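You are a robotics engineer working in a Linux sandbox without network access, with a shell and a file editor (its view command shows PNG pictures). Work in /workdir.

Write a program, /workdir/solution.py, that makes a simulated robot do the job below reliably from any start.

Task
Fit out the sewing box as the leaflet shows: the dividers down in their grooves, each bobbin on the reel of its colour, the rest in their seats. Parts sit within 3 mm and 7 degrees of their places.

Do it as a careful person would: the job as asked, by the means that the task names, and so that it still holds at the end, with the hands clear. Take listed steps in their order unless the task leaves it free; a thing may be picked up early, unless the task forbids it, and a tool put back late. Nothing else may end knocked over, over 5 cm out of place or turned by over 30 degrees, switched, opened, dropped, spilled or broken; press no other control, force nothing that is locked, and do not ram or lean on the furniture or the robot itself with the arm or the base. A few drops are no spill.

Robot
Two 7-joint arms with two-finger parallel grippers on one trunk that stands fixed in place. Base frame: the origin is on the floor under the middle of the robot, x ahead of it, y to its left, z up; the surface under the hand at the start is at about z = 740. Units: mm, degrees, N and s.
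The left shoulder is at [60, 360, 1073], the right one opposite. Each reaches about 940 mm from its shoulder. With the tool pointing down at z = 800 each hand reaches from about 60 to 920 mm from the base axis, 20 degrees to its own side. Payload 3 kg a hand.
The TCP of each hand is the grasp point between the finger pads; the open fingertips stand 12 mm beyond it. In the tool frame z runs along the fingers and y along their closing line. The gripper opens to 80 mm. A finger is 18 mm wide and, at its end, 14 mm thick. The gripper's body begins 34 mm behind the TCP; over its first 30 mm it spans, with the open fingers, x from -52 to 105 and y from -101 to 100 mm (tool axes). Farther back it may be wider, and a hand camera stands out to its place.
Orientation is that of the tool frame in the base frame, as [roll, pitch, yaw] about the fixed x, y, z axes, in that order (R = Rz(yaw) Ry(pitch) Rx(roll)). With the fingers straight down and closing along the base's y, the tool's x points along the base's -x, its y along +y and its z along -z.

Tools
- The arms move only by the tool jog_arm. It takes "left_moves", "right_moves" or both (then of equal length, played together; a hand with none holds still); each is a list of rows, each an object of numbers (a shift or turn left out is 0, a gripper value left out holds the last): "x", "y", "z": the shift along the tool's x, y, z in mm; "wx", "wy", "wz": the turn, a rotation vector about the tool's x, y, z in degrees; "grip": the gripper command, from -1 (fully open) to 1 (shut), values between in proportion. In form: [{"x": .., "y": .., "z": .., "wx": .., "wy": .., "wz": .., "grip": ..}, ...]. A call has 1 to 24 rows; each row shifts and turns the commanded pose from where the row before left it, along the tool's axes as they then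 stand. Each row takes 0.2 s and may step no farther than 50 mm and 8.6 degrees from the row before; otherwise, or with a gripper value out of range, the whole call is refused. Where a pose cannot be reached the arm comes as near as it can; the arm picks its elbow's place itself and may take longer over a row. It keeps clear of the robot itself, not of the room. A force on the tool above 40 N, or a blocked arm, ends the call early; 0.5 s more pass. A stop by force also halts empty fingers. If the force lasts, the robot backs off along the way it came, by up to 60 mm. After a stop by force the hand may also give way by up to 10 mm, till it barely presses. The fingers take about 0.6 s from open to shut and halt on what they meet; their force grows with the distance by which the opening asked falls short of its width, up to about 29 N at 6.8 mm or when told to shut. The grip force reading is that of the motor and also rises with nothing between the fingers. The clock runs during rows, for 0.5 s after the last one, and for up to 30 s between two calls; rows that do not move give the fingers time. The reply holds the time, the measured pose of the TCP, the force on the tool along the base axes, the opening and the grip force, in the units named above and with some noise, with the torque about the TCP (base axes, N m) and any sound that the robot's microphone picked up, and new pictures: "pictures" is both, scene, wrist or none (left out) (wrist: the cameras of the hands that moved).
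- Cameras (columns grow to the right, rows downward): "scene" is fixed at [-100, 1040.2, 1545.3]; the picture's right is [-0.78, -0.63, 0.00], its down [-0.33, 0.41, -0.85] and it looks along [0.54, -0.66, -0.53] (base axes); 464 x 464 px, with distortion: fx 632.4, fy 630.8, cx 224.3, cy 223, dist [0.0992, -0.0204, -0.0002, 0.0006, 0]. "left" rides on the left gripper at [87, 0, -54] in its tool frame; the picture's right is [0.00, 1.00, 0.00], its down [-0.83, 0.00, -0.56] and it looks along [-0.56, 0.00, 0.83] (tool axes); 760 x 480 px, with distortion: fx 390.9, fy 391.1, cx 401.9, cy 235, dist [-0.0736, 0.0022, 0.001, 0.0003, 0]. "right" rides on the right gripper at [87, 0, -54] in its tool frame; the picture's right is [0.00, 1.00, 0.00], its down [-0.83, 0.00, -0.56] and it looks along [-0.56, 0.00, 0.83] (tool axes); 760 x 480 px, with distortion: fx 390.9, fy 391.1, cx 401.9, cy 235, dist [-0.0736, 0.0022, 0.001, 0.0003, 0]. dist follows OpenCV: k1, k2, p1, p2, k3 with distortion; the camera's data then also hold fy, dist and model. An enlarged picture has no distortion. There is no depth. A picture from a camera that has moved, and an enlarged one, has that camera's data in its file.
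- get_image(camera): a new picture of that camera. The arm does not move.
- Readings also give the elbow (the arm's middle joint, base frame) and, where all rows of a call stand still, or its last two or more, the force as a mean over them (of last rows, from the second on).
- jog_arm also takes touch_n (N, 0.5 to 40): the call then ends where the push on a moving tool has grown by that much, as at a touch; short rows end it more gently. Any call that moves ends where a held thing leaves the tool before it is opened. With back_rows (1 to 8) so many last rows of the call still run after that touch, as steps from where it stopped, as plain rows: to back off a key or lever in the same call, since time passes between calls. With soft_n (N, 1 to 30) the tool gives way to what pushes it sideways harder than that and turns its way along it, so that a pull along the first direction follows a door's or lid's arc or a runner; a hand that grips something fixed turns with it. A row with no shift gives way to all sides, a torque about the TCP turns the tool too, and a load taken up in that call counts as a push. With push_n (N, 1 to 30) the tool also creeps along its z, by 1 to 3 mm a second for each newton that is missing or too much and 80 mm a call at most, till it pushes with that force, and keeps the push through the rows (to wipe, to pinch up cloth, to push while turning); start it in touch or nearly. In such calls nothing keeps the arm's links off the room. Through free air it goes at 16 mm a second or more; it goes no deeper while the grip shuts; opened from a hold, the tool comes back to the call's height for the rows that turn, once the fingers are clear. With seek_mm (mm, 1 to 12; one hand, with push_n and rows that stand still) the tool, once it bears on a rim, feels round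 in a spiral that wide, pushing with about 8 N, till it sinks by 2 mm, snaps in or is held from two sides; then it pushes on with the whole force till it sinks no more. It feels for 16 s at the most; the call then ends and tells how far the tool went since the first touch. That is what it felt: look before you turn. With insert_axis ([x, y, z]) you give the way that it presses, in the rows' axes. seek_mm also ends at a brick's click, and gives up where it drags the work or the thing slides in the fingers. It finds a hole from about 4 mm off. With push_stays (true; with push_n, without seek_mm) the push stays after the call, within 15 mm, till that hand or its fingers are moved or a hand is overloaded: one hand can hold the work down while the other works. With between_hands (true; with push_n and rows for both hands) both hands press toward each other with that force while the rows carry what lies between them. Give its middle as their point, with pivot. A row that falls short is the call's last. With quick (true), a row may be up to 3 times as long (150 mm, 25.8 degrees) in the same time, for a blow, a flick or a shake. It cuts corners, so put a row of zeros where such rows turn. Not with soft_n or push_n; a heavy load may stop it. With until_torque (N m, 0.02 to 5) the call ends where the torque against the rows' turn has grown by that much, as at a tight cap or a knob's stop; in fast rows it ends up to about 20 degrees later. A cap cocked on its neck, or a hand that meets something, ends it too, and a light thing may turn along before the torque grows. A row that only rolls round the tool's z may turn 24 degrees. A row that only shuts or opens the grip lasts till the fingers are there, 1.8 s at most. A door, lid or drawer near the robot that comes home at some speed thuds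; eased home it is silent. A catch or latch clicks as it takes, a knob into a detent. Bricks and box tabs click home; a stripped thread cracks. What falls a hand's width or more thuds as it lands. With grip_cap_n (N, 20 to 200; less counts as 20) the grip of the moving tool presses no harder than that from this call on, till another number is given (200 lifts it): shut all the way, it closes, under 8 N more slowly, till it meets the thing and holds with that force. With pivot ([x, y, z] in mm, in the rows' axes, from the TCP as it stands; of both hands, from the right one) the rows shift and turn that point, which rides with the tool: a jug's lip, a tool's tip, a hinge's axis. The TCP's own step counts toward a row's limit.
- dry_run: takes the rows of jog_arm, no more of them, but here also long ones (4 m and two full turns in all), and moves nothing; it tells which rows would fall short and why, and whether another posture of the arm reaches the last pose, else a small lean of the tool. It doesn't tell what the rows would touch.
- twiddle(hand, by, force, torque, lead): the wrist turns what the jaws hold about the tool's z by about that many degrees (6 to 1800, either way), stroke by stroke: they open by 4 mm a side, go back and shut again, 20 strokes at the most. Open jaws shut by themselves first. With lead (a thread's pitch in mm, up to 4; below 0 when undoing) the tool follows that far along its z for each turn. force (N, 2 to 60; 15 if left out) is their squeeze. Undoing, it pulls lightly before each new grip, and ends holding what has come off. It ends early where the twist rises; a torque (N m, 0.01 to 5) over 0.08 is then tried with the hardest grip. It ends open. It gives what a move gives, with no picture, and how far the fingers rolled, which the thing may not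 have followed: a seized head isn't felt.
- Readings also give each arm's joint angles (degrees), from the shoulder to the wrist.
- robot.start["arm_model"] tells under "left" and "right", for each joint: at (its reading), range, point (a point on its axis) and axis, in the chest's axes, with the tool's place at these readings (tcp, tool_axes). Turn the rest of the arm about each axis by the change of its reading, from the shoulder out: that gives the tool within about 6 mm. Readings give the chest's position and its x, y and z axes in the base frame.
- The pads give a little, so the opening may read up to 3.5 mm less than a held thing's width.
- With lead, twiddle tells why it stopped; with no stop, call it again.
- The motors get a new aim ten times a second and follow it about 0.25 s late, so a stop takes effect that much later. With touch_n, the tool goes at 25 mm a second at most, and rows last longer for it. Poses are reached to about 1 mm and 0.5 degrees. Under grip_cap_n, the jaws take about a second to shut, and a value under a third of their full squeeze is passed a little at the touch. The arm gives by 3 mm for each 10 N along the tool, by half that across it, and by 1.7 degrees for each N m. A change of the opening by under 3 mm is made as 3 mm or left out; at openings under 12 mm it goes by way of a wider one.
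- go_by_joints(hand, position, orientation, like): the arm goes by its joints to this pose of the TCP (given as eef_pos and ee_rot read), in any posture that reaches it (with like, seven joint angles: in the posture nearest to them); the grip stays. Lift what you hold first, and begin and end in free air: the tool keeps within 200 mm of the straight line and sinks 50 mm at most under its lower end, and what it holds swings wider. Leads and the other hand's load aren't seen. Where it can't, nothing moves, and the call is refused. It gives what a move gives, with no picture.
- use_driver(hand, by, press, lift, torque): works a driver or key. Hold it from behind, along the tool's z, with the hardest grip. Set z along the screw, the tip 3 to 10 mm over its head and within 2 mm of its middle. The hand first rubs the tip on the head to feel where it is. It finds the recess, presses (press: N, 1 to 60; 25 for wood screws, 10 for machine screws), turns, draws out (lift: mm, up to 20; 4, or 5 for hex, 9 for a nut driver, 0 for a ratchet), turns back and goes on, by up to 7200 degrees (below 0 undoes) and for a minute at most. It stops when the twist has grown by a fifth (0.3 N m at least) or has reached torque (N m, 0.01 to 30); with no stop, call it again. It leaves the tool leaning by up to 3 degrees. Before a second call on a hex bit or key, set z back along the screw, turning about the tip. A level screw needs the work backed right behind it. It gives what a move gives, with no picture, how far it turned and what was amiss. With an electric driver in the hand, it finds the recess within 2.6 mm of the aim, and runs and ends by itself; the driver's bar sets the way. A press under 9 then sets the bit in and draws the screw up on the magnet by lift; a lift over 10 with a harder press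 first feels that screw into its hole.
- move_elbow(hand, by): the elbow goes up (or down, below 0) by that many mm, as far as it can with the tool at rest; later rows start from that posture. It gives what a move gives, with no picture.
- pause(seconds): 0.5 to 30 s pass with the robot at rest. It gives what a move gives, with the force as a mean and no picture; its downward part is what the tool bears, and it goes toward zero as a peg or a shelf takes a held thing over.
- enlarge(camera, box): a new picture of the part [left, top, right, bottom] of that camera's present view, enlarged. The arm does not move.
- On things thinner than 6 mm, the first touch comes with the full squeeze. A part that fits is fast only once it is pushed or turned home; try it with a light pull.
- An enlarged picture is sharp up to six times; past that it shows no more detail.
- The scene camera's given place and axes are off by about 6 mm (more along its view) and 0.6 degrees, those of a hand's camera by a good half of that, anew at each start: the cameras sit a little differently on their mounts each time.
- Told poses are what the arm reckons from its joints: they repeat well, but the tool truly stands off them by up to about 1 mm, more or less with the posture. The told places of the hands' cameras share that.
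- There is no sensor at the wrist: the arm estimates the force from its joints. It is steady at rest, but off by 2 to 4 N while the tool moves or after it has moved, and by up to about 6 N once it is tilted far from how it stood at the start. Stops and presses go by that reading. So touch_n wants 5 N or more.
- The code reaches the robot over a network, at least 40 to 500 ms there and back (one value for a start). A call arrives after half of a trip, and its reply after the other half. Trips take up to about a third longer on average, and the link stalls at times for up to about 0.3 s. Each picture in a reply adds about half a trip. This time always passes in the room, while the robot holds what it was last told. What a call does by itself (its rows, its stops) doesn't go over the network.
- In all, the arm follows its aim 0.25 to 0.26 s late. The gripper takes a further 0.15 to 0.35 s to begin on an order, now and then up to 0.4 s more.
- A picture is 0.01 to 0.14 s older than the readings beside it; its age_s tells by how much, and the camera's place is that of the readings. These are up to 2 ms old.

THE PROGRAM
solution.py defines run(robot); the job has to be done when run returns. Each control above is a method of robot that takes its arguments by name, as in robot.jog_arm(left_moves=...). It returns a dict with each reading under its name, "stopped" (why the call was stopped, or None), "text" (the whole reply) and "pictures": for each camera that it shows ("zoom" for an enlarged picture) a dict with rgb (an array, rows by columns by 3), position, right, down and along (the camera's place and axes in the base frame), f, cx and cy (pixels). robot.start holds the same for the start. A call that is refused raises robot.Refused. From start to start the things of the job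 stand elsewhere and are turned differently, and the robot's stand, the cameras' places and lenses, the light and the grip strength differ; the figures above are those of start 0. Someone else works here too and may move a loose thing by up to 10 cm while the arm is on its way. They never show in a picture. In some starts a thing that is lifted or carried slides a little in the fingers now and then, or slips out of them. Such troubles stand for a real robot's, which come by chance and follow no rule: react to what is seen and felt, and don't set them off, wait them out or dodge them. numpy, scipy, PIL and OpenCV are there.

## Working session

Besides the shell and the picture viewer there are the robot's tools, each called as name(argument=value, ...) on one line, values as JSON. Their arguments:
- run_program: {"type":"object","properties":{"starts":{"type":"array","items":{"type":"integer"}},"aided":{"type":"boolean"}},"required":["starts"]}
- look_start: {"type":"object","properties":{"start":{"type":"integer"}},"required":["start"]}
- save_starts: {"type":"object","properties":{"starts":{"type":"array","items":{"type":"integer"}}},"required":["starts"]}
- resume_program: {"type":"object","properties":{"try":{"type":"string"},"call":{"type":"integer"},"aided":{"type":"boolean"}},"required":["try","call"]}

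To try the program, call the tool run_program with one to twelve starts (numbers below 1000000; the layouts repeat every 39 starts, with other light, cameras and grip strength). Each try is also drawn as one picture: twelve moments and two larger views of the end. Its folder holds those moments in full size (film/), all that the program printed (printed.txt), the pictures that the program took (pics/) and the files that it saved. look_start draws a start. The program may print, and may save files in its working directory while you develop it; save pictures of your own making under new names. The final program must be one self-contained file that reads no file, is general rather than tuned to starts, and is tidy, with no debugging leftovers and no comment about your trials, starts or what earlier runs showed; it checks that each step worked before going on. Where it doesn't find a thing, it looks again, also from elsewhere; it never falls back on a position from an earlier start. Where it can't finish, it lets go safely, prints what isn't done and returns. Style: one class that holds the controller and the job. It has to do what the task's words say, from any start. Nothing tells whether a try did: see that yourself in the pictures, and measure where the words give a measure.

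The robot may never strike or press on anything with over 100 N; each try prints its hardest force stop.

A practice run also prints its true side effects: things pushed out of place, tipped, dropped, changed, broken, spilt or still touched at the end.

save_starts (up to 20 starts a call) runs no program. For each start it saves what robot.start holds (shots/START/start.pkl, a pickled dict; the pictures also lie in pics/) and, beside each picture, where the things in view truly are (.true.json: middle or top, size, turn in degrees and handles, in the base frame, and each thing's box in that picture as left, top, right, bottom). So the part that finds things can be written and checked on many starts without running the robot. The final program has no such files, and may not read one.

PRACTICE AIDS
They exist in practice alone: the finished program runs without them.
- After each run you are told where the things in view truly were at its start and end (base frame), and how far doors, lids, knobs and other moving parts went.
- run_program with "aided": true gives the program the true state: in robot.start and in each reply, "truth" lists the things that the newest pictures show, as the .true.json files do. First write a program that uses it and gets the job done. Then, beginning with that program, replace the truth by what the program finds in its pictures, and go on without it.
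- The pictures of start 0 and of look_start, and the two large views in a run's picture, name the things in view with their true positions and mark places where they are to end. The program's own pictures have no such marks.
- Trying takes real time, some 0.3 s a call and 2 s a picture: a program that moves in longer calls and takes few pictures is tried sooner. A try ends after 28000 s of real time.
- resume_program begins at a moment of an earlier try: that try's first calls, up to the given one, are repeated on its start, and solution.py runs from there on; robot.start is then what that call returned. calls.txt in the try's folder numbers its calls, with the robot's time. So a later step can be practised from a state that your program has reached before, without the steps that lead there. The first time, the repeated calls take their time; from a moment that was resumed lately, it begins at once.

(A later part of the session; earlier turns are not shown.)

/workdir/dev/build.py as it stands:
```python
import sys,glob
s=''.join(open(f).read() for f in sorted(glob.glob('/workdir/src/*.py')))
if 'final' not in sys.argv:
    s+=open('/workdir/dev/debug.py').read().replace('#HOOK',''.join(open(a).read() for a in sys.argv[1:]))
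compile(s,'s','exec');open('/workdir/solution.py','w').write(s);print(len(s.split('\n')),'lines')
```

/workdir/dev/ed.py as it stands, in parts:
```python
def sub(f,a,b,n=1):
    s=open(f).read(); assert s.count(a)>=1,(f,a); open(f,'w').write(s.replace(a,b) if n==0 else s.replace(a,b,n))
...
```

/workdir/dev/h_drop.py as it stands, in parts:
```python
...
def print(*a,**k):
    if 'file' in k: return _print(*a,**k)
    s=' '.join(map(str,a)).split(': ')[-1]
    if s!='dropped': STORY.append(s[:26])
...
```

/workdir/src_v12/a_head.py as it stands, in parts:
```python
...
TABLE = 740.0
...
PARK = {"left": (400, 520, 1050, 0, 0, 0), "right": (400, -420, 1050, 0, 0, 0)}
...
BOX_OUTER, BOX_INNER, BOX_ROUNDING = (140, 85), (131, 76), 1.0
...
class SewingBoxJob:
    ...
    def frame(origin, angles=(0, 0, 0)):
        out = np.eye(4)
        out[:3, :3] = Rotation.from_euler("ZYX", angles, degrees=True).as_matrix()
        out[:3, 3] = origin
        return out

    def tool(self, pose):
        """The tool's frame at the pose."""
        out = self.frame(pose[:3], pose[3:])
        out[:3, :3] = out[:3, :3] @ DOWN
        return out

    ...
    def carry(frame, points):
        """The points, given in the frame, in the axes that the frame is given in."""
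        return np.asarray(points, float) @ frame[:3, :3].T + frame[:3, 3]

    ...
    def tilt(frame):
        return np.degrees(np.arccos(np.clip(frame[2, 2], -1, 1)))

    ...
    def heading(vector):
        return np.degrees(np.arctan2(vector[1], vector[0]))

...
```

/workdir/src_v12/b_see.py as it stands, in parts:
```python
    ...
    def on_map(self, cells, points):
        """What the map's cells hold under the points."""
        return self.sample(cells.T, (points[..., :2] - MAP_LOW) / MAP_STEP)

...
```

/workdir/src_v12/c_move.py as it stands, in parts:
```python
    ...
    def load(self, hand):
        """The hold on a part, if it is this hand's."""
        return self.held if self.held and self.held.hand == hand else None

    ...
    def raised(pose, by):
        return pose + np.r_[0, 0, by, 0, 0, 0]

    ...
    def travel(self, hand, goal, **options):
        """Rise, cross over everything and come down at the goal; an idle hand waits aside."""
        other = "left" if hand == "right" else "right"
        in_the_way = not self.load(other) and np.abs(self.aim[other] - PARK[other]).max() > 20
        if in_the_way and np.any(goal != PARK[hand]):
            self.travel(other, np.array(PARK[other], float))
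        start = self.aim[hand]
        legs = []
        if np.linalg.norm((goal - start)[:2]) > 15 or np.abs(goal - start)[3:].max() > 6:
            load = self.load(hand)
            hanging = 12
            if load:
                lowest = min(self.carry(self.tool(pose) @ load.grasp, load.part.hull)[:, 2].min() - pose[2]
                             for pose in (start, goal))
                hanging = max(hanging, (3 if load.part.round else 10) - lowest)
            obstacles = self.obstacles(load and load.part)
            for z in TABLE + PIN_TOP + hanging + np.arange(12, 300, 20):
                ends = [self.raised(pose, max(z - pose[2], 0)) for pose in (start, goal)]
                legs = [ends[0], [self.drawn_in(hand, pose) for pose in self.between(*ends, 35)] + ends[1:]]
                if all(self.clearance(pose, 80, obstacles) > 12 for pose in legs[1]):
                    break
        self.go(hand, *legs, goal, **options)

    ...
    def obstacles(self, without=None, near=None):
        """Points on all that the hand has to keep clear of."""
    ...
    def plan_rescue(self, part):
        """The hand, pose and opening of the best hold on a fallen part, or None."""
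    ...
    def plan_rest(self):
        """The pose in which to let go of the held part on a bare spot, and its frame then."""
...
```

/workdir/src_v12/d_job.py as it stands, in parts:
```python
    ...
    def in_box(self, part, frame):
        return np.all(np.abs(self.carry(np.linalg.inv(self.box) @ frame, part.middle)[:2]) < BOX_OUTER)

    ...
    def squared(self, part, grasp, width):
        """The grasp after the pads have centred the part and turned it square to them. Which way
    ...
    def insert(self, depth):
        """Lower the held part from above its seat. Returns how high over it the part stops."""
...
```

```bash
cd /workdir && cat src/a_head.py; ls runs 2>/dev/null | tail -20; ls
```

```text
"""Fit out the sewing box in the leaflet's order: dividers, reels, bobbins, then the rest.

Units are mm and degrees. A hand's pose is [x, y, z, yaw, pitch, roll], with the fingers
straight down at zero angles. A thing's frame is a 4 x 4 matrix with its origin in the middle
of its foot and its z pointing up.
"""
from contextlib import suppress
from itertools import product
from types import SimpleNamespace

import cv2
import numpy as np
from scipy.spatial import KDTree
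from scipy.spatial.transform import Rotation

TABLE = 740.0
UP = np.array([0.0, 0.0, 1.0])
DOWN = np.diag([-1.0, 1.0, -1.0])
MAP_LOW, MAP_HIGH, MAP_STEP = np.array([220.0, -520.0]), np.array([1130.0, 760.0]), 2.5
STEEPNESS = 1.75  # of what stands beside the table

# The arms, and the hand as blocks (x from, x to, y from, y to, lowest z) in the tool frame.
SHOULDER = {"left": np.array([60.0, 360.0, 1073.0]), "right": np.array([60.0, -360.0, 1073.0])}
TWIST = {"left": (-195, 105), "right": (-105, 195)}
PARK = {"left": (400, 520, 1050, 0, 0, 0), "right": (400, -420, 1050, 0, 0, 0)}
LONGEST_STRETCH = 715.0
FINGERTIP = 12.0
HANDOVER = (480, 60, 920)
HAND_BLOCKS = ((-21, 21, 0, 102, -34), (-33, 33, 0, 102, -52), (-53, 0, 0, 18, -44),
               (0, 106, 0, 15, -34), (-55, 55, 0, 55, -95))
FINGER_BLOCKS = ((-9, 9, 0, 14, 12), (-10, 10, 0, 17, -4), (-10, 10, 0, 20, -7.5),
                 (-11, 11, 0, 23.5, -11), (-11, 11, 0, 27, -15))
PAD_EDGES = (((8.96, 1, 10.1), (8.96, 9.47, 10.1)), ((8.96, 9.47, 10.1), (9.29, 9.34, -5.5)),
             ((9.29, 8, -5.5), (-7.65, 8, -5.5)), ((-7.65, 8, -5.5), (-7.65, 1, -5.5)))

# Each colour is a stretch of (log R/G, log B/G), counted from the colour of the table.
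COLOURS = {
    "table": ((-0.02, 0.03), (0.03, -0.03)), "pale": ((0.13, -0.13), (0.23, -0.26)),
    "wood": ((0.33, -0.40), (0.47, -0.65)), "walnut": ((0.42, -0.28), (0.57, -0.48)),
    "red": ((0.70, -0.10), (1.40, -0.17)), "pink": ((0.45, 0.07), (0.60, 0.07)),
    "purple": ((0.22, 0.25), (0.55, 0.75)), "blue": ((-0.13, 0.14), (-0.35, 0.20)),
    "teal": ((-0.30, -0.13), (-1.00, -0.14)), "green": ((-0.10, -0.38), (-0.50, -0.75)),
    "yellow": ((0.26, -0.65), (0.33, -1.45)),
}
LABEL = {name: index for index, name in enumerate(COLOURS)}

# The box, in its own frame.
BOX_OUTER, BOX_INNER, BOX_ROUNDING = (140, 85), (131, 76), 1.0
BOX_UNDERSIDE, BOX_FLOOR, BOX_TOP = 1.8, 12.0, 37.8
PIN_X = {"red": -109, "yellow": -68, "green": -20, "blue": 68, "purple": 109}
PIN_Y, PIN_RADIUS, PIN_TOP = 40, 2.5, 68
HOLDERS = {  # x, y, outer radius, top
    "needle tube": (21, 40, 11.5, 28), "thimble": (88, -39, 6.5, 28),
    "pincushion": (0, -39, 29, 18), "tape measure": (-88, -39, 26, 18),
}
DIVIDER_THICKNESS, DIVIDER_HEIGHT, GROOVE_X, NOTCH_WIDTH = 4.0, 26.0, 45.0, 4.6
RACK_SLOT, RACK_TOP = 6.0, 15.0

# Round parts: the visible profile as (radius, height, colour up to here), the width between
# the pads, and the height of the TCP over the foot.
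REEL = ((13.5, 0), (13.5, 2), (12.5, 2), (12.5, 38), (13.5, 38), (13.5, 40)), 27, 37
BOBBIN = ((10.3, 0), (10.3, 1.2), (9.6, 1.2), (9.6, 10.5), (10.3, 10.5), (10.3, 11.7)), 21, 14.5
OTHERS = {
    "thimble": (((10.4, 0, "pale"), (8, 21.6, "pale"), (5, 22.7, "pale"), (2, 23.2, "pale")), 19, 19),
    "needle tube": (((7, 0, "pink"), (8, 1, "pink"), (8, 44, "pink"), (8.7, 44, "pale"),
                     (8.7, 60.5, "pale"), (4.5, 64, "pale")), 18, 53),
    "pincushion": (((25, 0, "wood"), (25, 13, "wood"), (23, 15, "red"), (26.5, 22, "red"),
                    (27, 29, "red"), (24, 36, "red"), (17, 41, "red"), (8, 43.5, "red")), 54, 34),
    "tape measure": (((20, 0, "teal"), (22, 2, "teal"), (22, 18, "teal"), (20, 20, "teal"),
                      (5, 20, "teal"), (4.5, 20, "pale")), 44, 22),
}

# A part's state: where it was last, whether that is known well enough to reach for it, the
# tries to take it and to drag it free, and whether it sits in its place.
UNTOUCHED = {"frame": None, "known": False, "tries": 0, "drags": 0, "done": False}


class SewingBoxJob:
    """The controller and the job."""

    def __init__(self, robot):
        self.robot = robot
        self.troubles = (RuntimeError, ValueError, robot.Refused)
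        self.read = dict(robot.start)
        self.aim = {hand: np.zeros(6) for hand in SHOULDER}
        self.aim = {hand: self.measured(hand) for hand in SHOULDER}
        self.told_mount, self.mount, self.table_colour = {}, {}, {}
        for hand in SHOULDER:
            camera = self.camera_frame(robot.start["pictures"][hand])
            self.told_mount[hand] = np.linalg.inv(self.tool(self.aim[hand])) @ camera
            self.mount[hand] = self.told_mount[hand]
        self.palette = self.make_palette()
        self.parts = self.make_parts()
        self.box = None
        self.table = self.room = None
        self.held = None
        self.clutter = np.zeros((0, 3))
        self.mishaps = {hand: [] for hand in SHOULDER}

    # ---------------------------------------------------------------- geometry

    @staticmethod
    def frame(origin, angles=(0, 0, 0)):
        out = np.eye(4)
        out[:3, :3] = Rotation.from_euler("ZYX", angles, degrees=True).as_matrix()
        out[:3, 3] = origin
        return out

    def tool(self, pose):
        """The tool's frame at the pose."""
        out = self.frame(pose[:3], pose[3:])
        out[:3, :3] = out[:3, :3] @ DOWN
        return out

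    @staticmethod
    def carry(frame, points):
        """The points, given in the frame, in the axes that the frame is given in."""
        return np.asarray(points, float) @ frame[:3, :3].T + frame[:3, 3]

    @staticmethod
    def nudged(frame, step, axes=np.eye(3), pivot=(0, 0, 0)):
        """The frame shifted along the axes by step[:3] and turned about them by step[3:],
        round a point of its own."""
        out = frame.copy()
        out[:3, :3] = cv2.Rodrigues(np.radians(axes @ step[3:]))[0] @ frame[:3, :3]
        out[:3, 3] += axes @ step[:3] + (frame - out)[:3, :3] @ pivot
        return out

    def turned(self, part, frame, turn):
        """The part's frame after a turn about its middle and its own axes."""
        return self.nudged(frame, np.r_[0, 0, 0, turn], frame[:3, :3], part.middle)

    @staticmethod
    def angles(axes):
        return Rotation.from_matrix(axes[:3, :3]).as_euler("ZYX", degrees=True)

    @staticmethod
    def tilt(frame):
        return np.degrees(np.arccos(np.clip(frame[2, 2], -1, 1)))

    @staticmethod
    def heading(vector):
        return np.degrees(np.arctan2(vector[1], vector[0]))

    @staticmethod
    def ring(x, y, radius, z, count=36):
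        angle = np.linspace(0, 2 * np.pi, count, endpoint=False)
        return np.c_[x + radius * np.cos(angle), y + radius * np.sin(angle), np.full(count, z)]

    # ---------------------------------------------------------------- the parts

    def make_parts(self):
        """All parts in the leaflet's order, each with its seat in the box's frame."""
        parts = [self.make_divider("long divider", 268.6, 0, 0),
                 self.make_divider("first short divider", 158.6, -GROOVE_X, 90),
                 self.make_divider("second short divider", 158.6, GROOVE_X, 90)]
        for kind, (profile, width, hold), level in (("reel", REEL, 0), ("bobbin", BOBBIN, 40)):
            for colour, x in PIN_X.items():
                painted = [(*corner, colour) for corner in profile]
                parts.append(self.make_round(f"{colour} {kind}", painted, width, hold,
                                             (x, PIN_Y, BOX_FLOOR + level), PIN_TOP))
        for name, (profile, width, hold) in OTHERS.items():
            x, y, _, top = HOLDERS[name]
            parts.append(self.make_round(name, profile, width, hold, (x, y, BOX_FLOOR), top))
        return parts

    def make_divider(self, name, length, x, yaw):
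        """A divider as points on its faces; its entry is the height at which it meets the box."""
        half = np.array([length, DIVIDER_THICKNESS, DIVIDER_HEIGHT]) / 2
        points, normals = [], []
        for axis, sign in product(range(3), (1, -1)):
            steps = [np.linspace(-size, size, int(size) + 1) for size in half]
            steps[axis] = [sign * half[axis]]
            points += product(*steps)
            normals += [sign * np.eye(3)[axis]] * (len(points) - len(normals))
        hull = list(product(np.linspace(-half[0], half[0], 60), (-half[1], half[1]), (0, half[2], 2 * half[2])))
        return SimpleNamespace(
            name=name, round=False, steel=False, length=length, long=x == 0, middle=UP * half[2],
            points=np.array(points) + UP * half[2], normals=np.array(normals), hull=np.array(hull),
            labels=np.full(len(points), LABEL["wood"]), width=DIVIDER_THICKNESS, hold=24, entry=BOX_TOP,
            seat=self.frame((x, 0, BOX_FLOOR), (yaw, 0, 0)), **UNTOUCHED)

    def make_round(self, name, profile, width, hold, seat, entry):
        """A round part as points on its surface, with normals as long as the area they stand for."""
        corners = [(0, *profile[0][1:]), *profile, (0, *profile[-1][1:])]
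        points, normals, labels = [], [], []
        for low, high in zip(corners, corners[1:]):
            rise = np.subtract(high[:2], low[:2])
            count = int(np.linalg.norm(rise) / 1.5) + 2
            for radius, z in np.linspace(low[:2], high[:2], count):
                points.append(self.ring(0, 0, radius, z, 72))
                normals.append(self.ring(0, 0, rise[1], -rise[0], 72) * radius / count)
                labels += [LABEL[high[2]]] * 72
        points = np.vstack(points)
        return SimpleNamespace(
            name=name, round=True, steel=name == "thimble", either_way=entry == PIN_TOP,
            middle=UP * profile[-1][1] / 2, points=points, normals=np.vstack(normals), hull=points[::7],
            labels=np.array(labels), colour=LABEL[profile[len(profile) // 2 - 1][2]], width=width, hold=hold,
            entry=entry, seat=self.frame(seat), **UNTOUCHED)
048_start3036
048_start3037
048_start3038
048_start3039
049_start3038
050_start3040
051_start3041
051_start5000
051_start5003
051_start5006
051_start5009
051_start5012
051_start5015
051_start5018
051_start5021
051_start5024
051_start5027
051_start5030
052_start3041
053_start3041
allt.pkl
dev
pics
runs
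shots
solution.py
src
src_v1
src_v10
src_v11
src_v12
src_v2
src_v3
src_v4
src_v5
src_v6
src_v7
src_v8
src_v9
start0
tab.py
```

```bash
cd /workdir && ls runs/051_start5024 | head; sed -n 245,275p runs/051_start5024/calls.txt | cut -c1-400; cat runs/051_start5024/printed.txt | head -40; cat dev/ed.py; ls dev | tr '\n' ' '
```

```text
calls.txt
film
film.png
pics
printed.txt
solution.py
245 695.4 s jog_arm
246 699.1 s jog_arm
247 700.1 s jog_arm
248 701.3 s jog_arm
249 705.2 s jog_arm
250 706.4 s jog_arm
251 709.8 s jog_arm
252 711.0 s jog_arm
253 712.0 s jog_arm
254 715.5 s jog_arm
255 716.6 s jog_arm
256 718.0 s jog_arm
257 720.8 s jog_arm
258 721.9 s jog_arm
259 723.3 s jog_arm
260 726.7 s jog_arm
261 727.8 s jog_arm
262 729.2 s jog_arm
263 733.2 s jog_arm
264 734.3 s jog_arm
265 735.6 s jog_arm
266 738.1 s jog_arm
267 739.8 s jog_arm
268 742.9 s jog_arm
269 746.6 s jog_arm
270 750.3 s jog_arm
271 757.5 s jog_arm
272 758.5 s jog_arm
273 760.9 s jog_arm
274 763.8 s jog_arm
275 765.4 s jog_arm
second short divider: it slipped out of the fingers
red bobbin: it slipped out of the fingers
purple bobbin: it is not where it was
needle tube: the right hand did not get through: it fell short
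needle tube: the right hand did not get through: it fell short
needle tube: the right hand did not get through: it fell short
needle tube: it is not where it was
needle tube: the left hand did not get through: it fell short
The box is fitted out.
def sub(f,a,b,n=1):
    s=open(f).read(); assert s.count(a)>=1,(f,a); open(f,'w').write(s.replace(a,b) if n==0 else s.replace(a,b,n))
def cut(f,a,b,new):
    s=open(f).read(); i=s.index(a); k=s.index(b,i) if b else len(s); open(f,'w').write(s[:i]+new+s[k:])
A,B,C,D=['/workdir/src/'+x for x in('a_head.py','b_see.py','c_move.py','d_job.py')]
G='/workdir/dev/debug.py'
D.pkl X.pkl b_old.py build.py c1.py cal.py col.py debug.py ed.py fing.py fv.py geo.py h_deep.py h_drop.py h_stat.py h_views.py head.py ins.py lastviews.py lg.sh lint.py m.py mkset.py mont.py motion.py off.py par.sh pm.py prof.py set.pkl ss.py st.py t1.py t10.py t11.py t12.py t13.py t14.py t15.py t16.py t17.py t18.py t19.py t2.py t20.py t21.py t22.py t23.py t24.py t25.py t26.py t27.py t28.py t29.py t3.py t30.py t31.py t32.py t33.py t34.py t35.py t36.py t37.py t38.py t39.py t4.py t40.py t41.py t42.py t43.py t44.pkl t44.py t45.py t46.py t47.py t5.py t50.py t51.py t52.py t53.py t54.py t55.py t56.py t57.py t58.py t59.py t6.py t60.py t61.py t62.py t63.pkl t63.py t7.py t8.py t9.py vis.py 
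```

```bash
cd /workdir && PYTHONPATH=dev python3 - <<'E'
from ed import *
sub(C,'''        """Rise, cross over everything and come down at the goal; an idle hand waits aside."""''',
'''        """Rise, cross over everything and come down at the goal; an idle hand waits aside. A
        divider crosses high, as one of its ends may have swung down in the fingers."""''')
sub(C,"(3 if load.part.round else 10) - lowest","(3 if load.part.round else 75) - lowest")
E
cat > solution.py <<'E'
def run(robot):
    for k, v in robot.start.items():
        if k not in ("pictures", "arm_model"):
            print(k, v)
    print(robot.start.get("arm_model", {}).get("right"))
    r = robot.pause(seconds=1.0)
    print(r["text"])
E
```

```text
(no output)
```

resume_program(try="051_start5024", call=255)

```text
start 5024: the program ran to its end; ended at 718 s after 1 calls; force stops 0; side effects: sew needles is still touched; picture: runs/054_start5024/film.png
truly, at the start (base frame, mm): sewing box middle [491.0, 53.0, 774.0], turned -4.0 degrees; long divider middle [690.0, 389.0, 759.0], turned -3.0 degrees; short divider middle [689.0, 353.0, 759.0], turned -3.0 degrees; short divider middle [687.0, 317.0, 759.0], turned -3.0 degrees; red cotton reel middle [567.0, -106.0, 760.0], turned -78.0 degrees; red bobbin middle [755.0, -110.0, 746.0], turned 147.0 degrees; yellow cotton reel middle [345.0, -82.0, 760.0], turned -122.0 degrees; yellow bobbin middle [557.0, -155.0, 746.0], turned -25.0 degrees; green cotton reel middle [385.0, -195.0, 760.0], turned -145.0 degrees; green bobbin middle [722.0, -191.0, 746.0], turned 18.0 degrees; blue cotton reel middle [624.0, 187.0, 760.0], turned 151.0 degrees; blue bobbin middle [577.0, -376.0, 746.0], turned 129.0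 degrees; purple cotton reel middle [727.0, 2.0, 760.0], turned 0.0 degrees; purple bobbin middle [419.0, -130.0, 746.0], turned -88.0 degrees; needle tube middle [516.0, -160.0, 772.0], turned 16.0 degrees; round tape measure middle [606.0, -232.0, 750.0], turned 165.0 degrees
truly, at the end (base frame, mm): sewing box middle [491.0, 53.0, 774.0], turned -4.0 degrees; long divider middle [491.0, 53.0, 765.0], turned -4.0 degrees; short divider middle [446.0, 56.0, 765.0], turned -94.0 degrees; short divider middle [536.0, 51.0, 765.0], turned -94.0 degrees; red cotton reel middle [386.0, 100.0, 772.0], turned -93.0 degrees; red bobbin middle [385.0, 100.0, 798.0], turned 180.0 degrees; yellow cotton reel middle [426.0, 97.0, 772.0], turned -157.0 degrees; yellow bobbin middle [426.0, 97.0, 798.0], turned -25.0 degrees; green cotton reel middle [474.0, 94.0, 772.0], turned -160.0 degrees; green bobbin middle [474.0, 95.0, 798.0], turned 47.0 degrees; blue cotton reel middle [562.0, 88.0, 772.0], turned 166.0 degrees; blue bobbin middle [561.0, 89.0, 798.0], turned 174.0 degrees; purple cotton reel middle [603.0, 86.0, 772.0], turned 6.0 degrees; purple bobbin middle [603.0, 85.0, 798.0], turned -95.0 degrees; needle tube middle [515.0, 92.0, 799.0], turned 35.0 degrees; round tape measure middle [606.0, -232.0, 750.0], turned 165.0 degrees
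r_force: 30.4
right_joint angles: [14.4, 40.3, 32.7, 105.3, -31.2, 42.5, 18.0]
right_elbow: [297.8, -253.1, 1269.1]
right joints allow a turn about the tool's z of: [150.0, -240.0]
chest position: [-0.2, -0.0, 1073.2]
chest axes: [[1.0, 0.0, 0.0002], [0.0, 1.0, 0.0], [-0.0002, 0.0, 1.0]]
time 716.6
left_eef_pos [399.7, 520.0, 1050.5]
left_ee_rot [179.8, 0.3, 179.9]
left_force [0.2, -0.9, -0.6]
left_wrist_torque [0.15, -0.21, 0.04]
left_width 80.1
left_finger_force 0.2
left_joint angles [-37.4, -30.0, 11.7, 151.1, 6.8, 58.3, -30.8]
left_elbow [-0.0, 292.9, 1387.1]
right_eef_pos [516.5, 93.1, 833.6]
right_ee_rot [-179.9, 1.0, -133.9]
right_force [2.1, 2.5, 16.2]
right_wrist_torque [-0.07, -0.16, 0.0]
right_width 16.1
right_finger_force 30.4
right_joint angles [14.4, 40.3, 32.7, 105.3, -31.2, 42.5, 18.0]
right_elbow [297.8, -253.1, 1269.1]
right joints allow a turn about the tool's z of [150.0, -240.0]
chest position [-0.2, -0.0, 1073.2]
chest axes [[1.0, 0.0, 0.0002], [0.0, 1.0, 0.0], [-0.0002, 0.0, 1.0]]
{'at': [-1.53, -12.61, -0.85, 131.79, -0.22, 60.86, -2.18], 'range': [[-164.0, 164.0], [-99.0, 99.0], [-164.0, 164.0], [6.0, 174.0], [-164.0, 164.0], [-33.0, 179.0], [-209.0, 119.0]], 'point': [[60.0, -360.0, 0.0], [60.0, -360.0, 0.0], [-9.0, -358.2, 308.4], [71.5, -361.5, 326.4], [446.7, -376.6, 211.2], [446.7, -376.6, 211.2], [534.5, -380.1, 104.1]], 'axis': [[0.0, 0.0, 1.0], [0.0267, 0.9996, 0.0], [-0.2182, 0.0058, 0.9759], [0.0412, 0.9991, 0.0032], [0.8724, -0.0344, -0.4875], [0.0393, 0.9992, -0.0001], [-0.0007, -0.0001, -1.0]], 'slides': [False, False, False, False, False, False, False], 'tcp': [534.5, -380.1, 4.1], 'tool_axes': [[-1.0, 0.0012, 0.0007], [0.0012, 1.0, -0.0001], [-0.0007, -0.0001, -1.0]]}
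time: 718.1
left_eef_pos: [399.7, 520.0, 1050.5]
left_ee_rot: [179.8, 0.3, 179.9]
left_force: [0.2, -0.9, -0.6]
left_mean force: [0.18, -0.99, -0.53]
left_wrist_torque: [0.14, -0.21, 0.04]
left_width: 80.1
left_finger_force: 0.0
left_joint angles: [-37.4, -30.0, 11.7, 151.1, 6.8, 58.3, -30.8]
left_elbow: [-0.0, 292.9, 1387.1]
right_eef_pos: [516.4, 93.1, 833.6]
right_ee_rot: [-179.9, 1.0, -133.9]
right_force: [1.9, 2.4, 16.4]
right_mean force: [2.04, 2.38, 16.32]
right_wrist_torque: [-0.09, -0.16, -0.01]
right_width: 16.1
right_finger_force: 30.2
right_joint angles: [14.4, 40.3, 32.8, 105.3, -31.2, 42.6, 18.0]
right_elbow: [297.8, -253.1, 1269.1]
chest position: [-0.2, -0.0, 1073.2]
chest axes: [[1.0, 0.0, 0.0002], [0.0, 1.0, 0.0], [-0.0002, 0.0, 1.0]]
```

```bash
cd /workdir; cat dev/pm.py; python3 - <<'E'
import json,glob,os,numpy as np
fs=sorted(glob.glob('runs/051_start5024/pics/*.json'))
for f in fs:
    k=int(os.path.basename(f).split('_')[0])
    if 295<=k<=560:
        d=json.load(open(f))
        print(os.path.basename(f)[:-5], np.round(d['position']).astype(int), np.round(d['along'],2))
E
sed -n 275,480p runs/051_start5024/calls.txt | awk '{printf "%s:%s ", $1,$2} END{print ""}'
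```

```text
import sys,glob,cv2,numpy as np
# montage of program pictures: RUN cols crop(l,t,r,b|-) scale k...
d='/workdir/runs/'+sys.argv[1];cols=int(sys.argv[2]);c=sys.argv[3];sc=float(sys.argv[4])
ims=[]
for k in sys.argv[5:]:
    im=cv2.imread(glob.glob(f'{d}/pics/{int(k):03d}_*.png')[0])
    if c!='-':
        l,t,r,b=map(int,c.split(','));im=im[t:b,l:r]
    im=cv2.resize(im,None,fx=sc,fy=sc,interpolation=cv2.INTER_CUBIC);cv2.putText(im,k,(5,20),0,0.7,(0,255,255),2);ims.append(im)
while len(ims)%cols: ims.append(np.zeros_like(ims[0]))
cv2.imwrite('/workdir/pics/a.png',np.vstack([np.hstack(ims[i:i+cols]) for i in range(0,len(ims),cols)]))
300_right [455  28 890] [ 0.39  0.41 -0.82]
303_right [430  65 890] [ 0.54  0.16 -0.83]
306_right [487   8 890] [ 0.18  0.54 -0.82]
309_right [429 102 890] [ 0.55 -0.08 -0.83]
314_right [ 353  122 1077] [ 0.38 -0.19 -0.9 ]
315_right [ 378  -54 1077] [ 0.31  0.29 -0.91]
316_right [ 552  -90 1077] [-0.17  0.39 -0.91]
318_right [429 104 890] [ 0.56 -0.08 -0.82]
328_left [420 233 914] [ 0.52 -0.22 -0.83]
331_left [ 366  -31 1076] [ 0.35  0.24 -0.9 ]
333_left [ 371  139 1075] [ 0.35 -0.24 -0.91]
334_left [ 534  193 1076] [-0.12 -0.41 -0.91]
336_left [ 408   92 1058] [ 0.27  0.32 -0.91]
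337_left [ 369  248 1058] [ 0.4  -0.15 -0.91]
338_left [ 503  338 1058] [-0.   -0.42 -0.91]
339_left [428  91 955] [ 0.36  0.44 -0.82]
340_left [388 246 955] [ 0.54 -0.19 -0.82]
342_left [519 338 954] [ 0.01 -0.58 -0.82]
354_left [ 368  -31 1076] [ 0.35  0.24 -0.91]
355_left [ 372  139 1076] [ 0.34 -0.25 -0.91]
356_left [ 534  193 1077] [-0.12 -0.4  -0.91]
358_left [ 451   90 1058] [ 0.26  0.33 -0.91]
359_left [ 408  245 1058] [ 0.4  -0.14 -0.91]
360_left [ 538  339 1058] [ 0.01 -0.42 -0.91]
361_left [465 103 976] [ 0.28  0.32 -0.91]
363_left [438 217 976] [ 0.4  -0.15 -0.9 ]
364_left [537 281 976] [-0.01 -0.42 -0.91]
375_left [ 367  -30 1076] [ 0.35  0.24 -0.91]
377_left [ 371  140 1076] [ 0.35 -0.25 -0.9 ]
378_left [ 532  194 1075] [-0.11 -0.41 -0.9 ]
380_left [ 451   90 1058] [ 0.26  0.33 -0.91]
381_left [ 407  245 1058] [ 0.4  -0.13 -0.91]
382_left [ 539  339 1058] [ 0.01 -0.42 -0.91]
383_left [500 147 994] [ 0.13  0.16 -0.98]
384_left [488 202 993] [ 0.2  -0.07 -0.98]
385_left [535 230 994] [-0.   -0.21 -0.98]
397_left [ 368  -30 1077] [ 0.35  0.23 -0.91]
398_left [ 372  140 1076] [ 0.34 -0.25 -0.91]
399_left [ 533  194 1076] [-0.11 -0.41 -0.91]
401_left [ 451   90 1057] [ 0.26  0.33 -0.91]
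402_left [ 408  245 1058] [ 0.4  -0.13 -0.9 ]
403_left [ 539  339 1058] [ 0.01 -0.42 -0.91]
404_left [441  78 955] [ 0.37  0.44 -0.82]
406_left [403 234 955] [ 0.54 -0.2  -0.82]
407_left [537 322 955] [-0.   -0.57 -0.82]
418_left [ 367  -32 1075] [ 0.35  0.24 -0.91]
419_left [ 372  139 1076] [ 0.34 -0.24 -0.91]
420_left [ 533  193 1076] [-0.11 -0.41 -0.91]
423_left [ 451   90 1058] [ 0.27  0.33 -0.91]
424_left [ 408  245 1058] [ 0.4  -0.13 -0.91]
425_left [ 538  339 1058] [ 0.01 -0.42 -0.91]
426_left [464 102 976] [ 0.28  0.32 -0.9 ]
427_left [438 217 976] [ 0.39 -0.15 -0.91]
428_left [536 281 976] [-0.01 -0.42 -0.91]
437_left [ 369  -32 1076] [ 0.35  0.24 -0.9 ]
438_left [ 372  139 1076] [ 0.34 -0.24 -0.91]
439_left [ 533  194 1076] [-0.11 -0.41 -0.91]
441_left [ 439   75 1058] [ 0.27  0.32 -0.91]
442_left [ 402  230 1058] [ 0.39 -0.15 -0.91]
443_left [ 537  319 1058] [-0.01 -0.42 -0.91]
445_left [499 143 993] [ 0.13  0.16 -0.98]
446_left [488 198 993] [ 0.2  -0.07 -0.98]
447_left [536 227 993] [ 0.   -0.21 -0.98]
462_left [ 369  -32 1076] [ 0.35  0.24 -0.91]
463_left [ 372  138 1076] [ 0.34 -0.25 -0.91]
464_left [ 533  193 1076] [-0.11 -0.4  -0.91]
466_left [ 429   91 1057] [ 0.27  0.33 -0.91]
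467_left [ 388  246 1058] [ 0.4  -0.14 -0.91]
468_left [ 520  339 1058] [ 0.   -0.42 -0.91]
469_left [443  80 955] [ 0.37  0.44 -0.82]
471_left [404 236 955] [ 0.54 -0.2  -0.82]
472_left [537 326 955] [ 0.   -0.57 -0.82]
486_left [ 366  -32 1074] [ 0.35  0.24 -0.9 ]
488_left [ 372  139 1076] [ 0.34 -0.25 -0.91]
489_left [ 534  194 1076] [-0.12 -0.4  -0.91]
491_left [ 455  107 1058] [ 0.25  0.34 -0.91]
492_left [ 406  260 1058] [ 0.4  -0.12 -0.91]
493_left [ 534  358 1058] [ 0.02 -0.42 -0.91]
494_left [482 133 977] [ 0.25  0.34 -0.91]
495_left [448 245 977] [ 0.4  -0.12 -0.91]
496_left [541 315 976] [ 0.03 -0.42 -0.91]
511_left [ 366  -32 1076] [ 0.35  0.24 -0.91]
512_left [ 371  139 1076] [ 0.34 -0.24 -0.91]
513_left [ 533  193 1076] [-0.11 -0.41 -0.91]
515_left [ 472   89 1058] [ 0.26  0.33 -0.91]
516_left [ 427  243 1058] [ 0.4  -0.13 -0.91]
517_left [ 556  338 1058] [ 0.01 -0.42 -0.91]
519_left [524 164 993] [ 0.13  0.17 -0.98]
520_left [510 219 994] [ 0.2  -0.06 -0.98]
521_left [556 251 993] [ 0.   -0.21 -0.98]
532_left [ 366  -32 1075] [ 0.35  0.24 -0.91]
533_left [ 372  139 1076] [ 0.34 -0.25 -0.91]
534_left [ 534  193 1076] [-0.11 -0.41 -0.91]
536_left [ 451   89 1058] [ 0.26  0.33 -0.91]
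537_left [ 408  245 1058] [ 0.4  -0.14 -0.91]
538_left [ 539  339 1058] [ 0.01 -0.43 -0.9 ]
539_left [452  89 954] [ 0.36  0.45 -0.82]
540_left [408 244 955] [ 0.54 -0.18 -0.82]
541_left [540 337 954] [ 0.01 -0.58 -0.82]
542_left [457 218 914] [ 0.55 -0.13 -0.83]
547_left [439 130 889] [ 0.49 -0.27 -0.83]
551_left [438 131 919] [ 0.49 -0.27 -0.83]
554_right [ 580 -330  888] [ 0.56  0.06 -0.83]
559_right [430 -48 861] [ 0.39  0.4  -0.83]
275:765.4 276:770.6 277:772.1 278:773.9 279:779.6 280:780.4 281:785.3 282:786.7 283:788.0 284:792.3 285:796.0 286:799.6 287:807.0 288:807.9 289:811.6 290:815.2 291:831.4 292:835.1 293:838.8 294:857.0 295:860.4 296:861.6 297:862.6 298:868.1 299:871.5 300:874.7 301:879.3 302:880.8 303:884.2 304:888.2 305:891.9 306:895.6 307:902.9 308:903.7 309:907.4 310:911.1 311:926.2 312:929.9 313:933.6 314:949.9 315:951.1 316:954.5 317:955.7 318:956.7 319:959.2 320:962.4 321:967.0 322:968.2 323:971.6 324:975.3 325:979.0 326:982.6 327:989.7 328:990.5 329:994.1 330:997.8 331:1012.6 332:1016.3 333:1020.0 334:1034.9 335:1036.5 336:1039.9 337:1041.1 338:1042.1 339:1044.6 340:1047.8 341:1052.6 342:1054.1 343:1057.5 344:1061.3 345:1065.0 346:1068.7 347:1075.8 348:1076.5 349:1080.2 350:1083.9 351:1100.9 352:1104.6 353:1108.2 354:1126.6 355:1127.6 356:1131.0 357:1132.2 358:1133.2 359:1135.8 360:1139.0 361:1143.7 362:1145.2 363:1148.6 364:1152.6 365:1156.3 366:1160.0 367:1166.8 368:1167.6 369:1171.3 370:1175.0 371:1189.6 372:1193.3 373:1197.1 374:1213.8 375:1214.8 376:1216.0 377:1217.4 378:1221.6 379:1222.4 380:1227.6 381:1232.8 382:1236.5 383:1240.2 384:1247.2 385:1248.0 386:1251.7 387:1255.4 388:1274.3 389:1275.2 390:1278.9 391:1282.6 392:1302.2 393:1307.8 394:1308.6 395:1312.0 396:1313.2 397:1314.3 398:1317.9 399:1321.1 400:1326.1 401:1327.6 402:1331.0 403:1336.4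 404:1337.2 405:1342.1 406:1345.8 407:1349.6 408:1357.5 409:1358.3 410:1362.1 411:1365.8 412:1386.7 413:1390.5 414:1394.2 415:1419.1 416:1425.1 417:1425.9 418:1429.3 419:1431.0 420:1432.2 421:1435.3 422:1438.5 423:1443.6 424:1445.3 425:1448.7 426:1454.1 427:1455.1 428:1460.0 429:1463.7 430:1467.4 431:1475.2 432:1476.0 433:1479.8 434:1483.5 435:1500.2 436:1503.9 437:1507.6 438:1522.2 439:1527.8 440:1528.8 441:1532.2 442:1533.4 443:1534.4 444:1536.9 445:1540.0 446:1544.3 447:1545.8 448:1549.2 449:1554.6 450:1555.4 451:1560.2 452:1563.9 453:1567.6 454:1575.1 455:1575.9 456:1579.6 457:1583.2 458:1599.1 459:1599.9 460:1603.6 461:1607.3 462:1622.2 463:1625.6 464:1626.6 465:1627.8 466:1632.9 467:1636.1 468:1640.5 469:1641.7 470:1645.1 471:1649.1 472:1652.8 473:1656.5 474:1663.4 475:1664.2 476:1667.9 477:1671.6 478:1677.3 479:1680.9 480:1684.7 
```

```bash
cd /workdir && python3 dev/pm.py 051_start5024 4 270,130,530,340 1.5 318 328 340 363 384 406 427 446 471 495 520 540
```

```text
(no output)
```

View /workdir/pics/a.png

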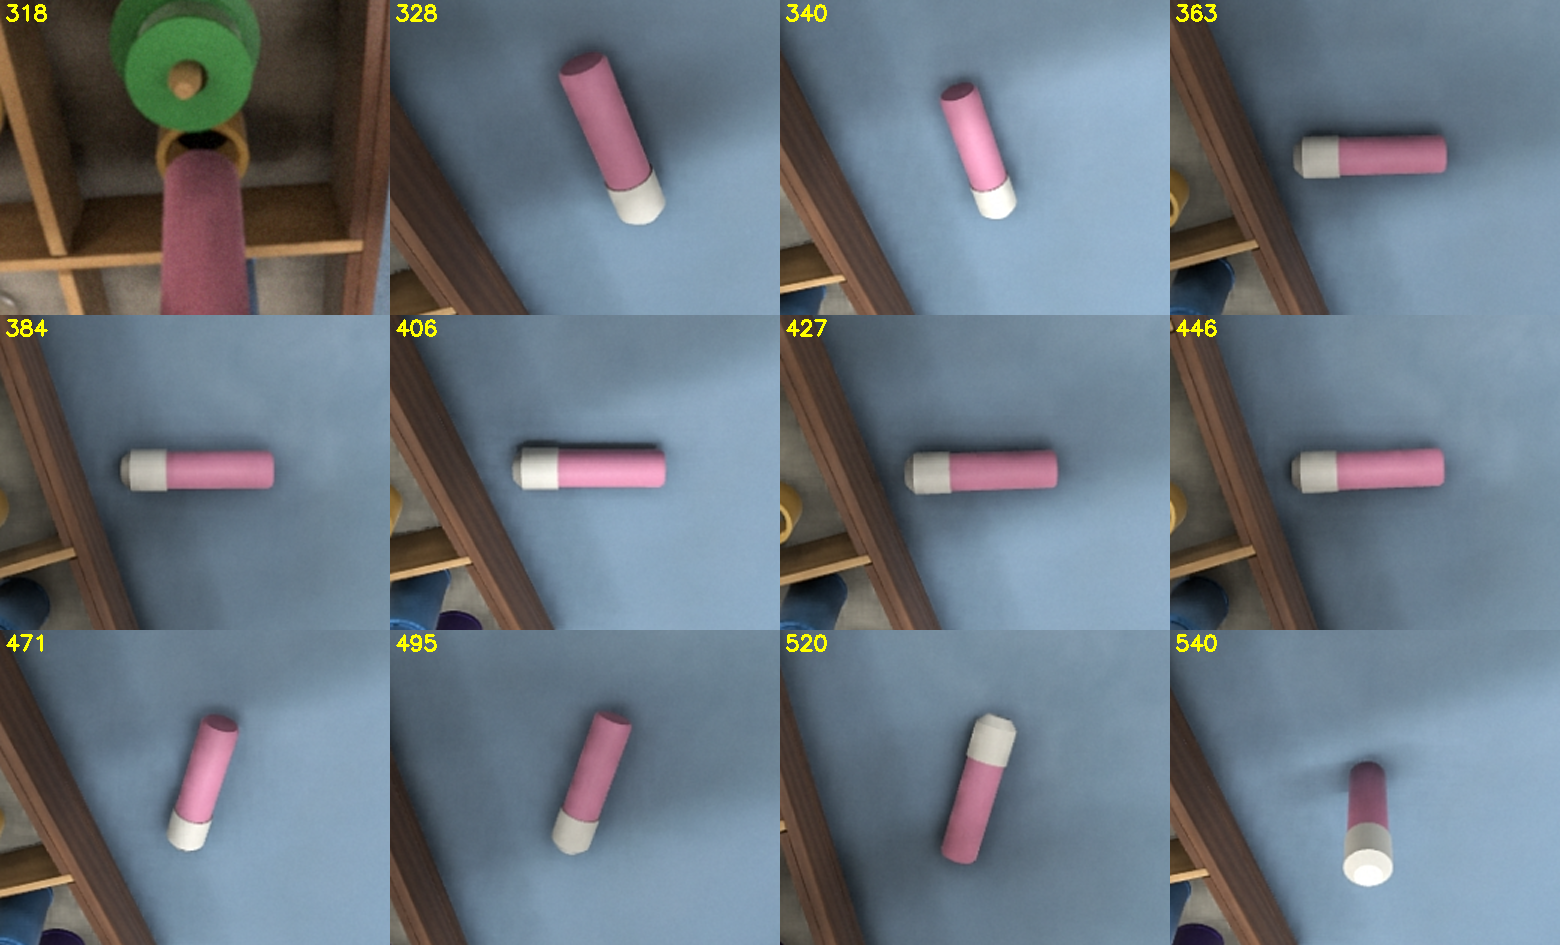

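```bash
cd /workdir; python3 dev/build.py final; cat dev/t63.py; echo ------; cat dev/off.py; echo ------; cat dev/build.py; nproc; ls shots | wc -l
```

```text
1758 lines
# offline: how often does a moved part end where the planner has no way?
import sys; sys.path.insert(0,'/workdir/dev')
from off import *
from multiprocessing import Pool
def load(run):
    f=sorted(glob.glob(run+'/s[0-9]*.pkl'))[0]
    st,table,room,clutter=pickle.load(open(f,'rb'))
    j=job(0)
    for a in('aim','mount','told_mount','table_colour','box'): setattr(j,a,st[a])
    for q in j.parts: q.frame,q.done=st['parts'][q.name]
    j.table,j.room,j.clutter=table,room,clutter
    return j
def one(run):
    j=load(run);rng=np.random.default_rng(abs(hash(run[-4:]))%1000 if 0 else int(run.split('start')[1]));out=[]
    for p in j.parts:
        if p.round and p.frame is not None:
            home=p.frame.copy()
            for k in range(N):
                a=rng.uniform(0,2*np.pi);d=rng.uniform(50,100)
                xy=home[:2,3]+d*np.array([np.cos(a),np.sin(a)])
                pt=np.r_[xy,TABLE]
                obs=j.obstacles(p)
                if not j.on_map(j.table,pt) or np.linalg.norm(obs[:,:2]-xy,axis=1).min()<p.width/2+10 or j.in_box(p,j.frame(pt)): continue
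                p.frame=j.frame(pt)
                how='stand' if j.plan_standing(p) else 'rescue' if j.plan_rescue(p) else 'drag' if j.plan_drag(p) else 'none'
                top=pt+UP*2*p.middle[2]
                out.append((run,p.name,xy,how,min(np.linalg.norm(top-s) for s in SHOULDER.values()),np.linalg.norm(obs[:,:2]-xy,axis=1).min()))
        p.frame=j.box@p.seat;p.done=True
    return out
if __name__=='__main__':
    N=int(sys.argv[1])
    runs=sorted(glob.glob('/workdir/runs/037_*')+glob.glob('/workdir/runs/038_*'))
    with Pool(4) as P: R=sum(P.map(one,runs,1),[])
    pickle.dump(R,open('/workdir/dev/t63.pkl','wb'))
    from collections import Counter
    print(len(R),Counter(r[3] for r in R))
    for r in R:
        if r[3]!='stand': print(r[0][-9:],r[1],r[2].round(),r[3],round(r[4]),round(r[5]))
------
import sys,glob,pickle,time,numpy as np,cv2
np.set_printoptions(precision=2,suppress=True,linewidth=200)
src=''.join(open(f).read() for f in sorted(glob.glob('/workdir/src/*.py')))
S={};exec(compile(src,'core','exec'),S);globals().update({k:v for k,v in S.items() if not k.startswith('__')})
allt=pickle.load(open('/workdir/allt.pkl','rb'))
def job(s):
    return SewingBoxJob(SimpleNamespace(Refused=KeyError,start=pickle.load(open(f'/workdir/shots/{s%39}/start.pkl','rb'))))
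def view8(j,s,k):
    h,p,r=pickle.load(open(f'/workdir/runs/008_start{s}/p{k:02d}.pkl','rb'));j.read.update(r);return j.make_view(h,p)
PAL=np.array([(90,120,150),(220,220,210),(200,160,100),(90,50,30),(230,30,30),(240,120,190),(110,40,200),(40,160,255),(0,190,170),(40,170,40),(250,230,0)],np.uint8)
from PIL import Image, ImageDraw
def loadv(run,k,j=None):
    h,p,r,st=pickle.load(open(f'/workdir/runs/{run}/v{k:03d}.pkl','rb'));p['rgb']=cv2.imdecode(p['rgb'],1)
    if j is None:
        j=job(0)
        for a in('aim','mount','told_mount','table_colour','box'): setattr(j,a,st[a])
        for q in j.parts: q.frame,q.done=st['parts'][q.name]
        j.P={q.name:q for q in j.parts}
        if st['held']: j.held=SimpleNamespace(part=j.P[st['held'][0]],grasp=st['held'][1])
        ss=sorted(glob.glob(f'/workdir/runs/{run}/s*.pkl'))
        ss=[s for s in ss if 'solution' not in s]
        if ss: _,j.table,j.room,j.clutter=pickle.load(open(ss[0],'rb'))
    j.read.update(r);v=j.make_view(h,p);v.rgb=p['rgb'];return j,v
def over(j,v,pts,size=500,centre=None,half=None,extra=()):
    """crop round the points, with them drawn"""
    u=j.project(v,pts)[j.visible(v,pts)]
    c=(u.min(0)+u.max(0))/2 if centre is None else np.array(centre,float);half=half or (u.max(0)-u.min(0)).max()/2+15
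    k=size/2/half;A=np.array([[-k,0,size/2+k*c[0]],[0,-k,size/2+k*c[1]]]);im=cv2.warpAffine(v.rgb,A,(size,size),flags=cv2.INTER_CUBIC)
    for P,col in((pts,(255,255,0)),*extra):
        for q in j.project(v,P)[j.visible(v,P)]@A[:,:2].T+A[:,2]: cv2.circle(im,(int(q[0]*16),int(q[1]*16)),20,col,-1,cv2.LINE_AA,4)
    return im
def sheet(ims,cols):
    ims=list(ims)+[ims[0]*0]*(-len(ims)%cols)
    Image.fromarray(np.vstack([np.hstack(ims[i:i+cols]) for i in range(0,len(ims),cols)])).save('/workdir/pics/a.png')
def epts(j,p,v,f): return j.carry(f,j.part_edges(p)(v,f,j.carry(np.linalg.inv(f),j.camera(v)[:3,3]))[:,:3])
def dif(a,b,ax=np.eye(3)): return np.r_[ax.T@(b-a)[:3,3],ax.T@Rotation.from_matrix(b[:3,:3]@a[:3,:3].T).as_rotvec(degrees=True)]
------
import sys,glob
s=''.join(open(f).read() for f in sorted(glob.glob('/workdir/src/*.py')))
if 'final' not in sys.argv:
    s+=open('/workdir/dev/debug.py').read().replace('#HOOK',''.join(open(a).read() for a in sys.argv[1:]))
compile(s,'s','exec');open('/workdir/solution.py','w').write(s);print(len(s.split('\n')),'lines')
2
39
```

```bash
cd /workdir && cat > dev/t64.py <<'E'
# offline: rounds needed to stand up a lying round part near the box (ideal physics)
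import sys; sys.path.insert(0,'/workdir/dev')
from t63 import *
from collections import Counter
def lying(j,p,xy,head):
    f=j.frame((0,0,0),(head,90,0))
    f[:2,3]=xy-j.carry(f,p.middle)[:2]
    f[2,3]=TABLE-j.carry(f,p.hull)[:,2].min()
    return f
def rounds(j,p,rng):
    log=[]
    for r in range(7):
        plan=j.plan_rescue(p)
        if plan is None: return 'drag',log
        hand,pose,opening=plan
        g=np.linalg.inv(j.tool(pose))@p.frame
        ay=abs(g[1,2]); w=(p.width if ay<0.7 else 2*p.middle[2])-2
        g=j.squared(p,g,w)
        j.held=SimpleNamespace(part=p,hand=hand,grasp=g,width=w,upright=False)
        j.aim[hand]=j.raised(pose,45)
        try: rest,f=j.plan_rest()
        except RuntimeError: j.held=None; return 'noroom',log
        j.held=None
        t=j.tilt(f);mid=j.carry(f,p.middle)
        if p.either_way: t=min(t,180-t)
        log.append((hand[0],int(pose[3]),int(pose[4]),int(rest[3]),int(rest[4]),int(t),tuple(mid[:2].round().astype(int).tolist())))
        if t<0.8*np.degrees(np.arctan2(p.width/2-1,p.middle[2])): return r+1,log
        if t>150 and p.name!='needle tube':
            p.frame=j.frame(np.r_[mid[:2],TABLE+2*p.middle[2]],(0,180,0))
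        else: p.frame=lying(j,p,mid[:2]+rng.normal(0,2,2),j.heading(f[:3,2])+rng.normal(0,3))
    return 'loop',log
def one(run):
    j=load(run);rng=np.random.default_rng(int(run.split('start')[1]));out=[]
    for p in j.parts:
        if p.name in NAMES:
            n=0
            while n<N:
                loc=rng.uniform(-1,1,2)*(np.array(BOX_OUTER)+130)
                pt=j.carry(j.box,np.r_[loc,0]);pt[2]=TABLE
                head=rng.uniform(0,360)
                f=lying(j,p,pt[:2],head)
                obs=j.obstacles(p);pts=j.carry(f,p.hull)
                if not j.on_map(j.table,pt) or KDTree(obs[:,:2]).query(pts[:,:2])[0].min()<6 or j.in_box(p,f): continue
                n+=1;p.frame=f
                j.aim={h:np.array(PARK[h],float) for h in PARK}
                res,log=rounds(j,p,rng);out.append((run[-9:],p.name,res,log))
        p.frame=j.box@p.seat;p.done=True
    return out
if __name__=='__main__':
    N=int(sys.argv[1]);NAMES=sys.argv[3:]
    runs=sorted(glob.glob('/workdir/runs/037_*')+glob.glob('/workdir/runs/038_*'))[:int(sys.argv[2])]
    t=time.time()
    with Pool(2) as P: R=sum(P.map(one,runs,1),[])
    for name in NAMES: print(name,sorted(Counter(str(r[2]) for r in R if r[1]==name).items()))
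    for r in R:
        if r[2] not in(1,2,'drag'): print(r[0],r[1],r[2],r[3][:4])
    print(time.time()-t)
E
export OMP_NUM_THREADS=1; timeout 560 python3 dev/t64.py 2 16 "needle tube" "thimble" "green reel"
```

```text
needle tube [('1', 23), ('2', 2), ('3', 2), ('5', 1), ('loop', 4)]
thimble [('1', 25), ('2', 3), ('3', 1), ('loop', 3)]
green reel [('1', 26), ('2', 6)]
_start216 needle tube 3 [('r', 51, 0, 121, 72, 17, (520, -100)), ('r', 121, 0, 121, 72, 17, (520, -100)), ('r', 141, -20, 151, 70, 0, (540, -100))]
_start256 needle tube loop [('r', 180, 0, -74, 72, 17, (680, -60)), ('r', -79, 0, -74, 72, 17, (680, -60)), ('r', -79, 0, -74, 72, 18, (680, -60)), ('r', -79, 0, -74, 72, 18, (680, -60))]
_start336 needle tube loop [('r', 90, 0, 120, 0, 90, (459, -60)), ('r', 200, 0, 165, 72, 17, (460, -60)), ('r', 160, 0, 165, 72, 18, (460, -60)), ('r', 160, 0, 165, 72, 18, (460, -60))]
_start376 thimble 3 [('l', -23, 0, -113, 56, 34, (720, 80)), ('l', -93, 0, -113, 56, 33, (720, 80)), ('l', -133, -10, -113, 56, 23, (720, 80))]
_start456 needle tube loop [('l', -13, 20, -13, -20, 50, (359, 420)), ('l', -13, 20, -13, -20, 50, (399, 400)), ('l', -13, 10, -13, -20, 59, (399, 400)), ('l', -13, 0, -13, -20, 70, (399, 400))]
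_start496 thimble loop [('l', 33, 10, 68, 56, 43, (460, 260)), ('l', 53, 10, 68, 56, 43, (460, 260)), ('l', 73, 20, 68, 56, 53, (460, 260)), ('l', 53, 10, 68, 56, 43, (460, 260))]
_start583 thimble loop [('l', -207, 0, -147, 56, 33, (440, 180)), ('l', -147, 0, -147, 56, 33, (460, 180)), ('l', -147, 0, -147, 56, 33, (460, 180)), ('l', -137, 0, -147, 56, 33, (460, 180))]
start1067 needle tube 5 [('l', -81, 0, -51, 0, 90, (539, 319)), ('l', -141, 0, -126, 72, 17, (540, 320)), ('l', -131, 0, -126, 72, 18, (540, 320)), ('l', -131, 0, -126, 72, 17, (540, 320))]
_start624 thimble loop [('l', -225, 0, -230, 0, 90, (480, 20)), ('l', -135, 0, -140, 56, 34, (480, 20)), ('l', -145, 0, -140, 56, 33, (480, 20)), ('l', -135, 0, -140, 56, 33, (480, 20))]
_start624 needle tube 3 [('l', -115, 0, -110, 72, 17, (400, 60)), ('l', -115, 0, -110, 72, 17, (420, 60)), ('l', -115, -10, -110, 72, 8, (420, 60))]
_start664 needle tube loop [('l', 45, 0, 75, 72, 17, (620, 200)), ('l', 65, 0, 75, 72, 18, (620, 200)), ('l', 65, 0, 75, 72, 17, (620, 200)), ('l', 65, 0, 75, 72, 18, (620, 200))]
59.07492995262146
```

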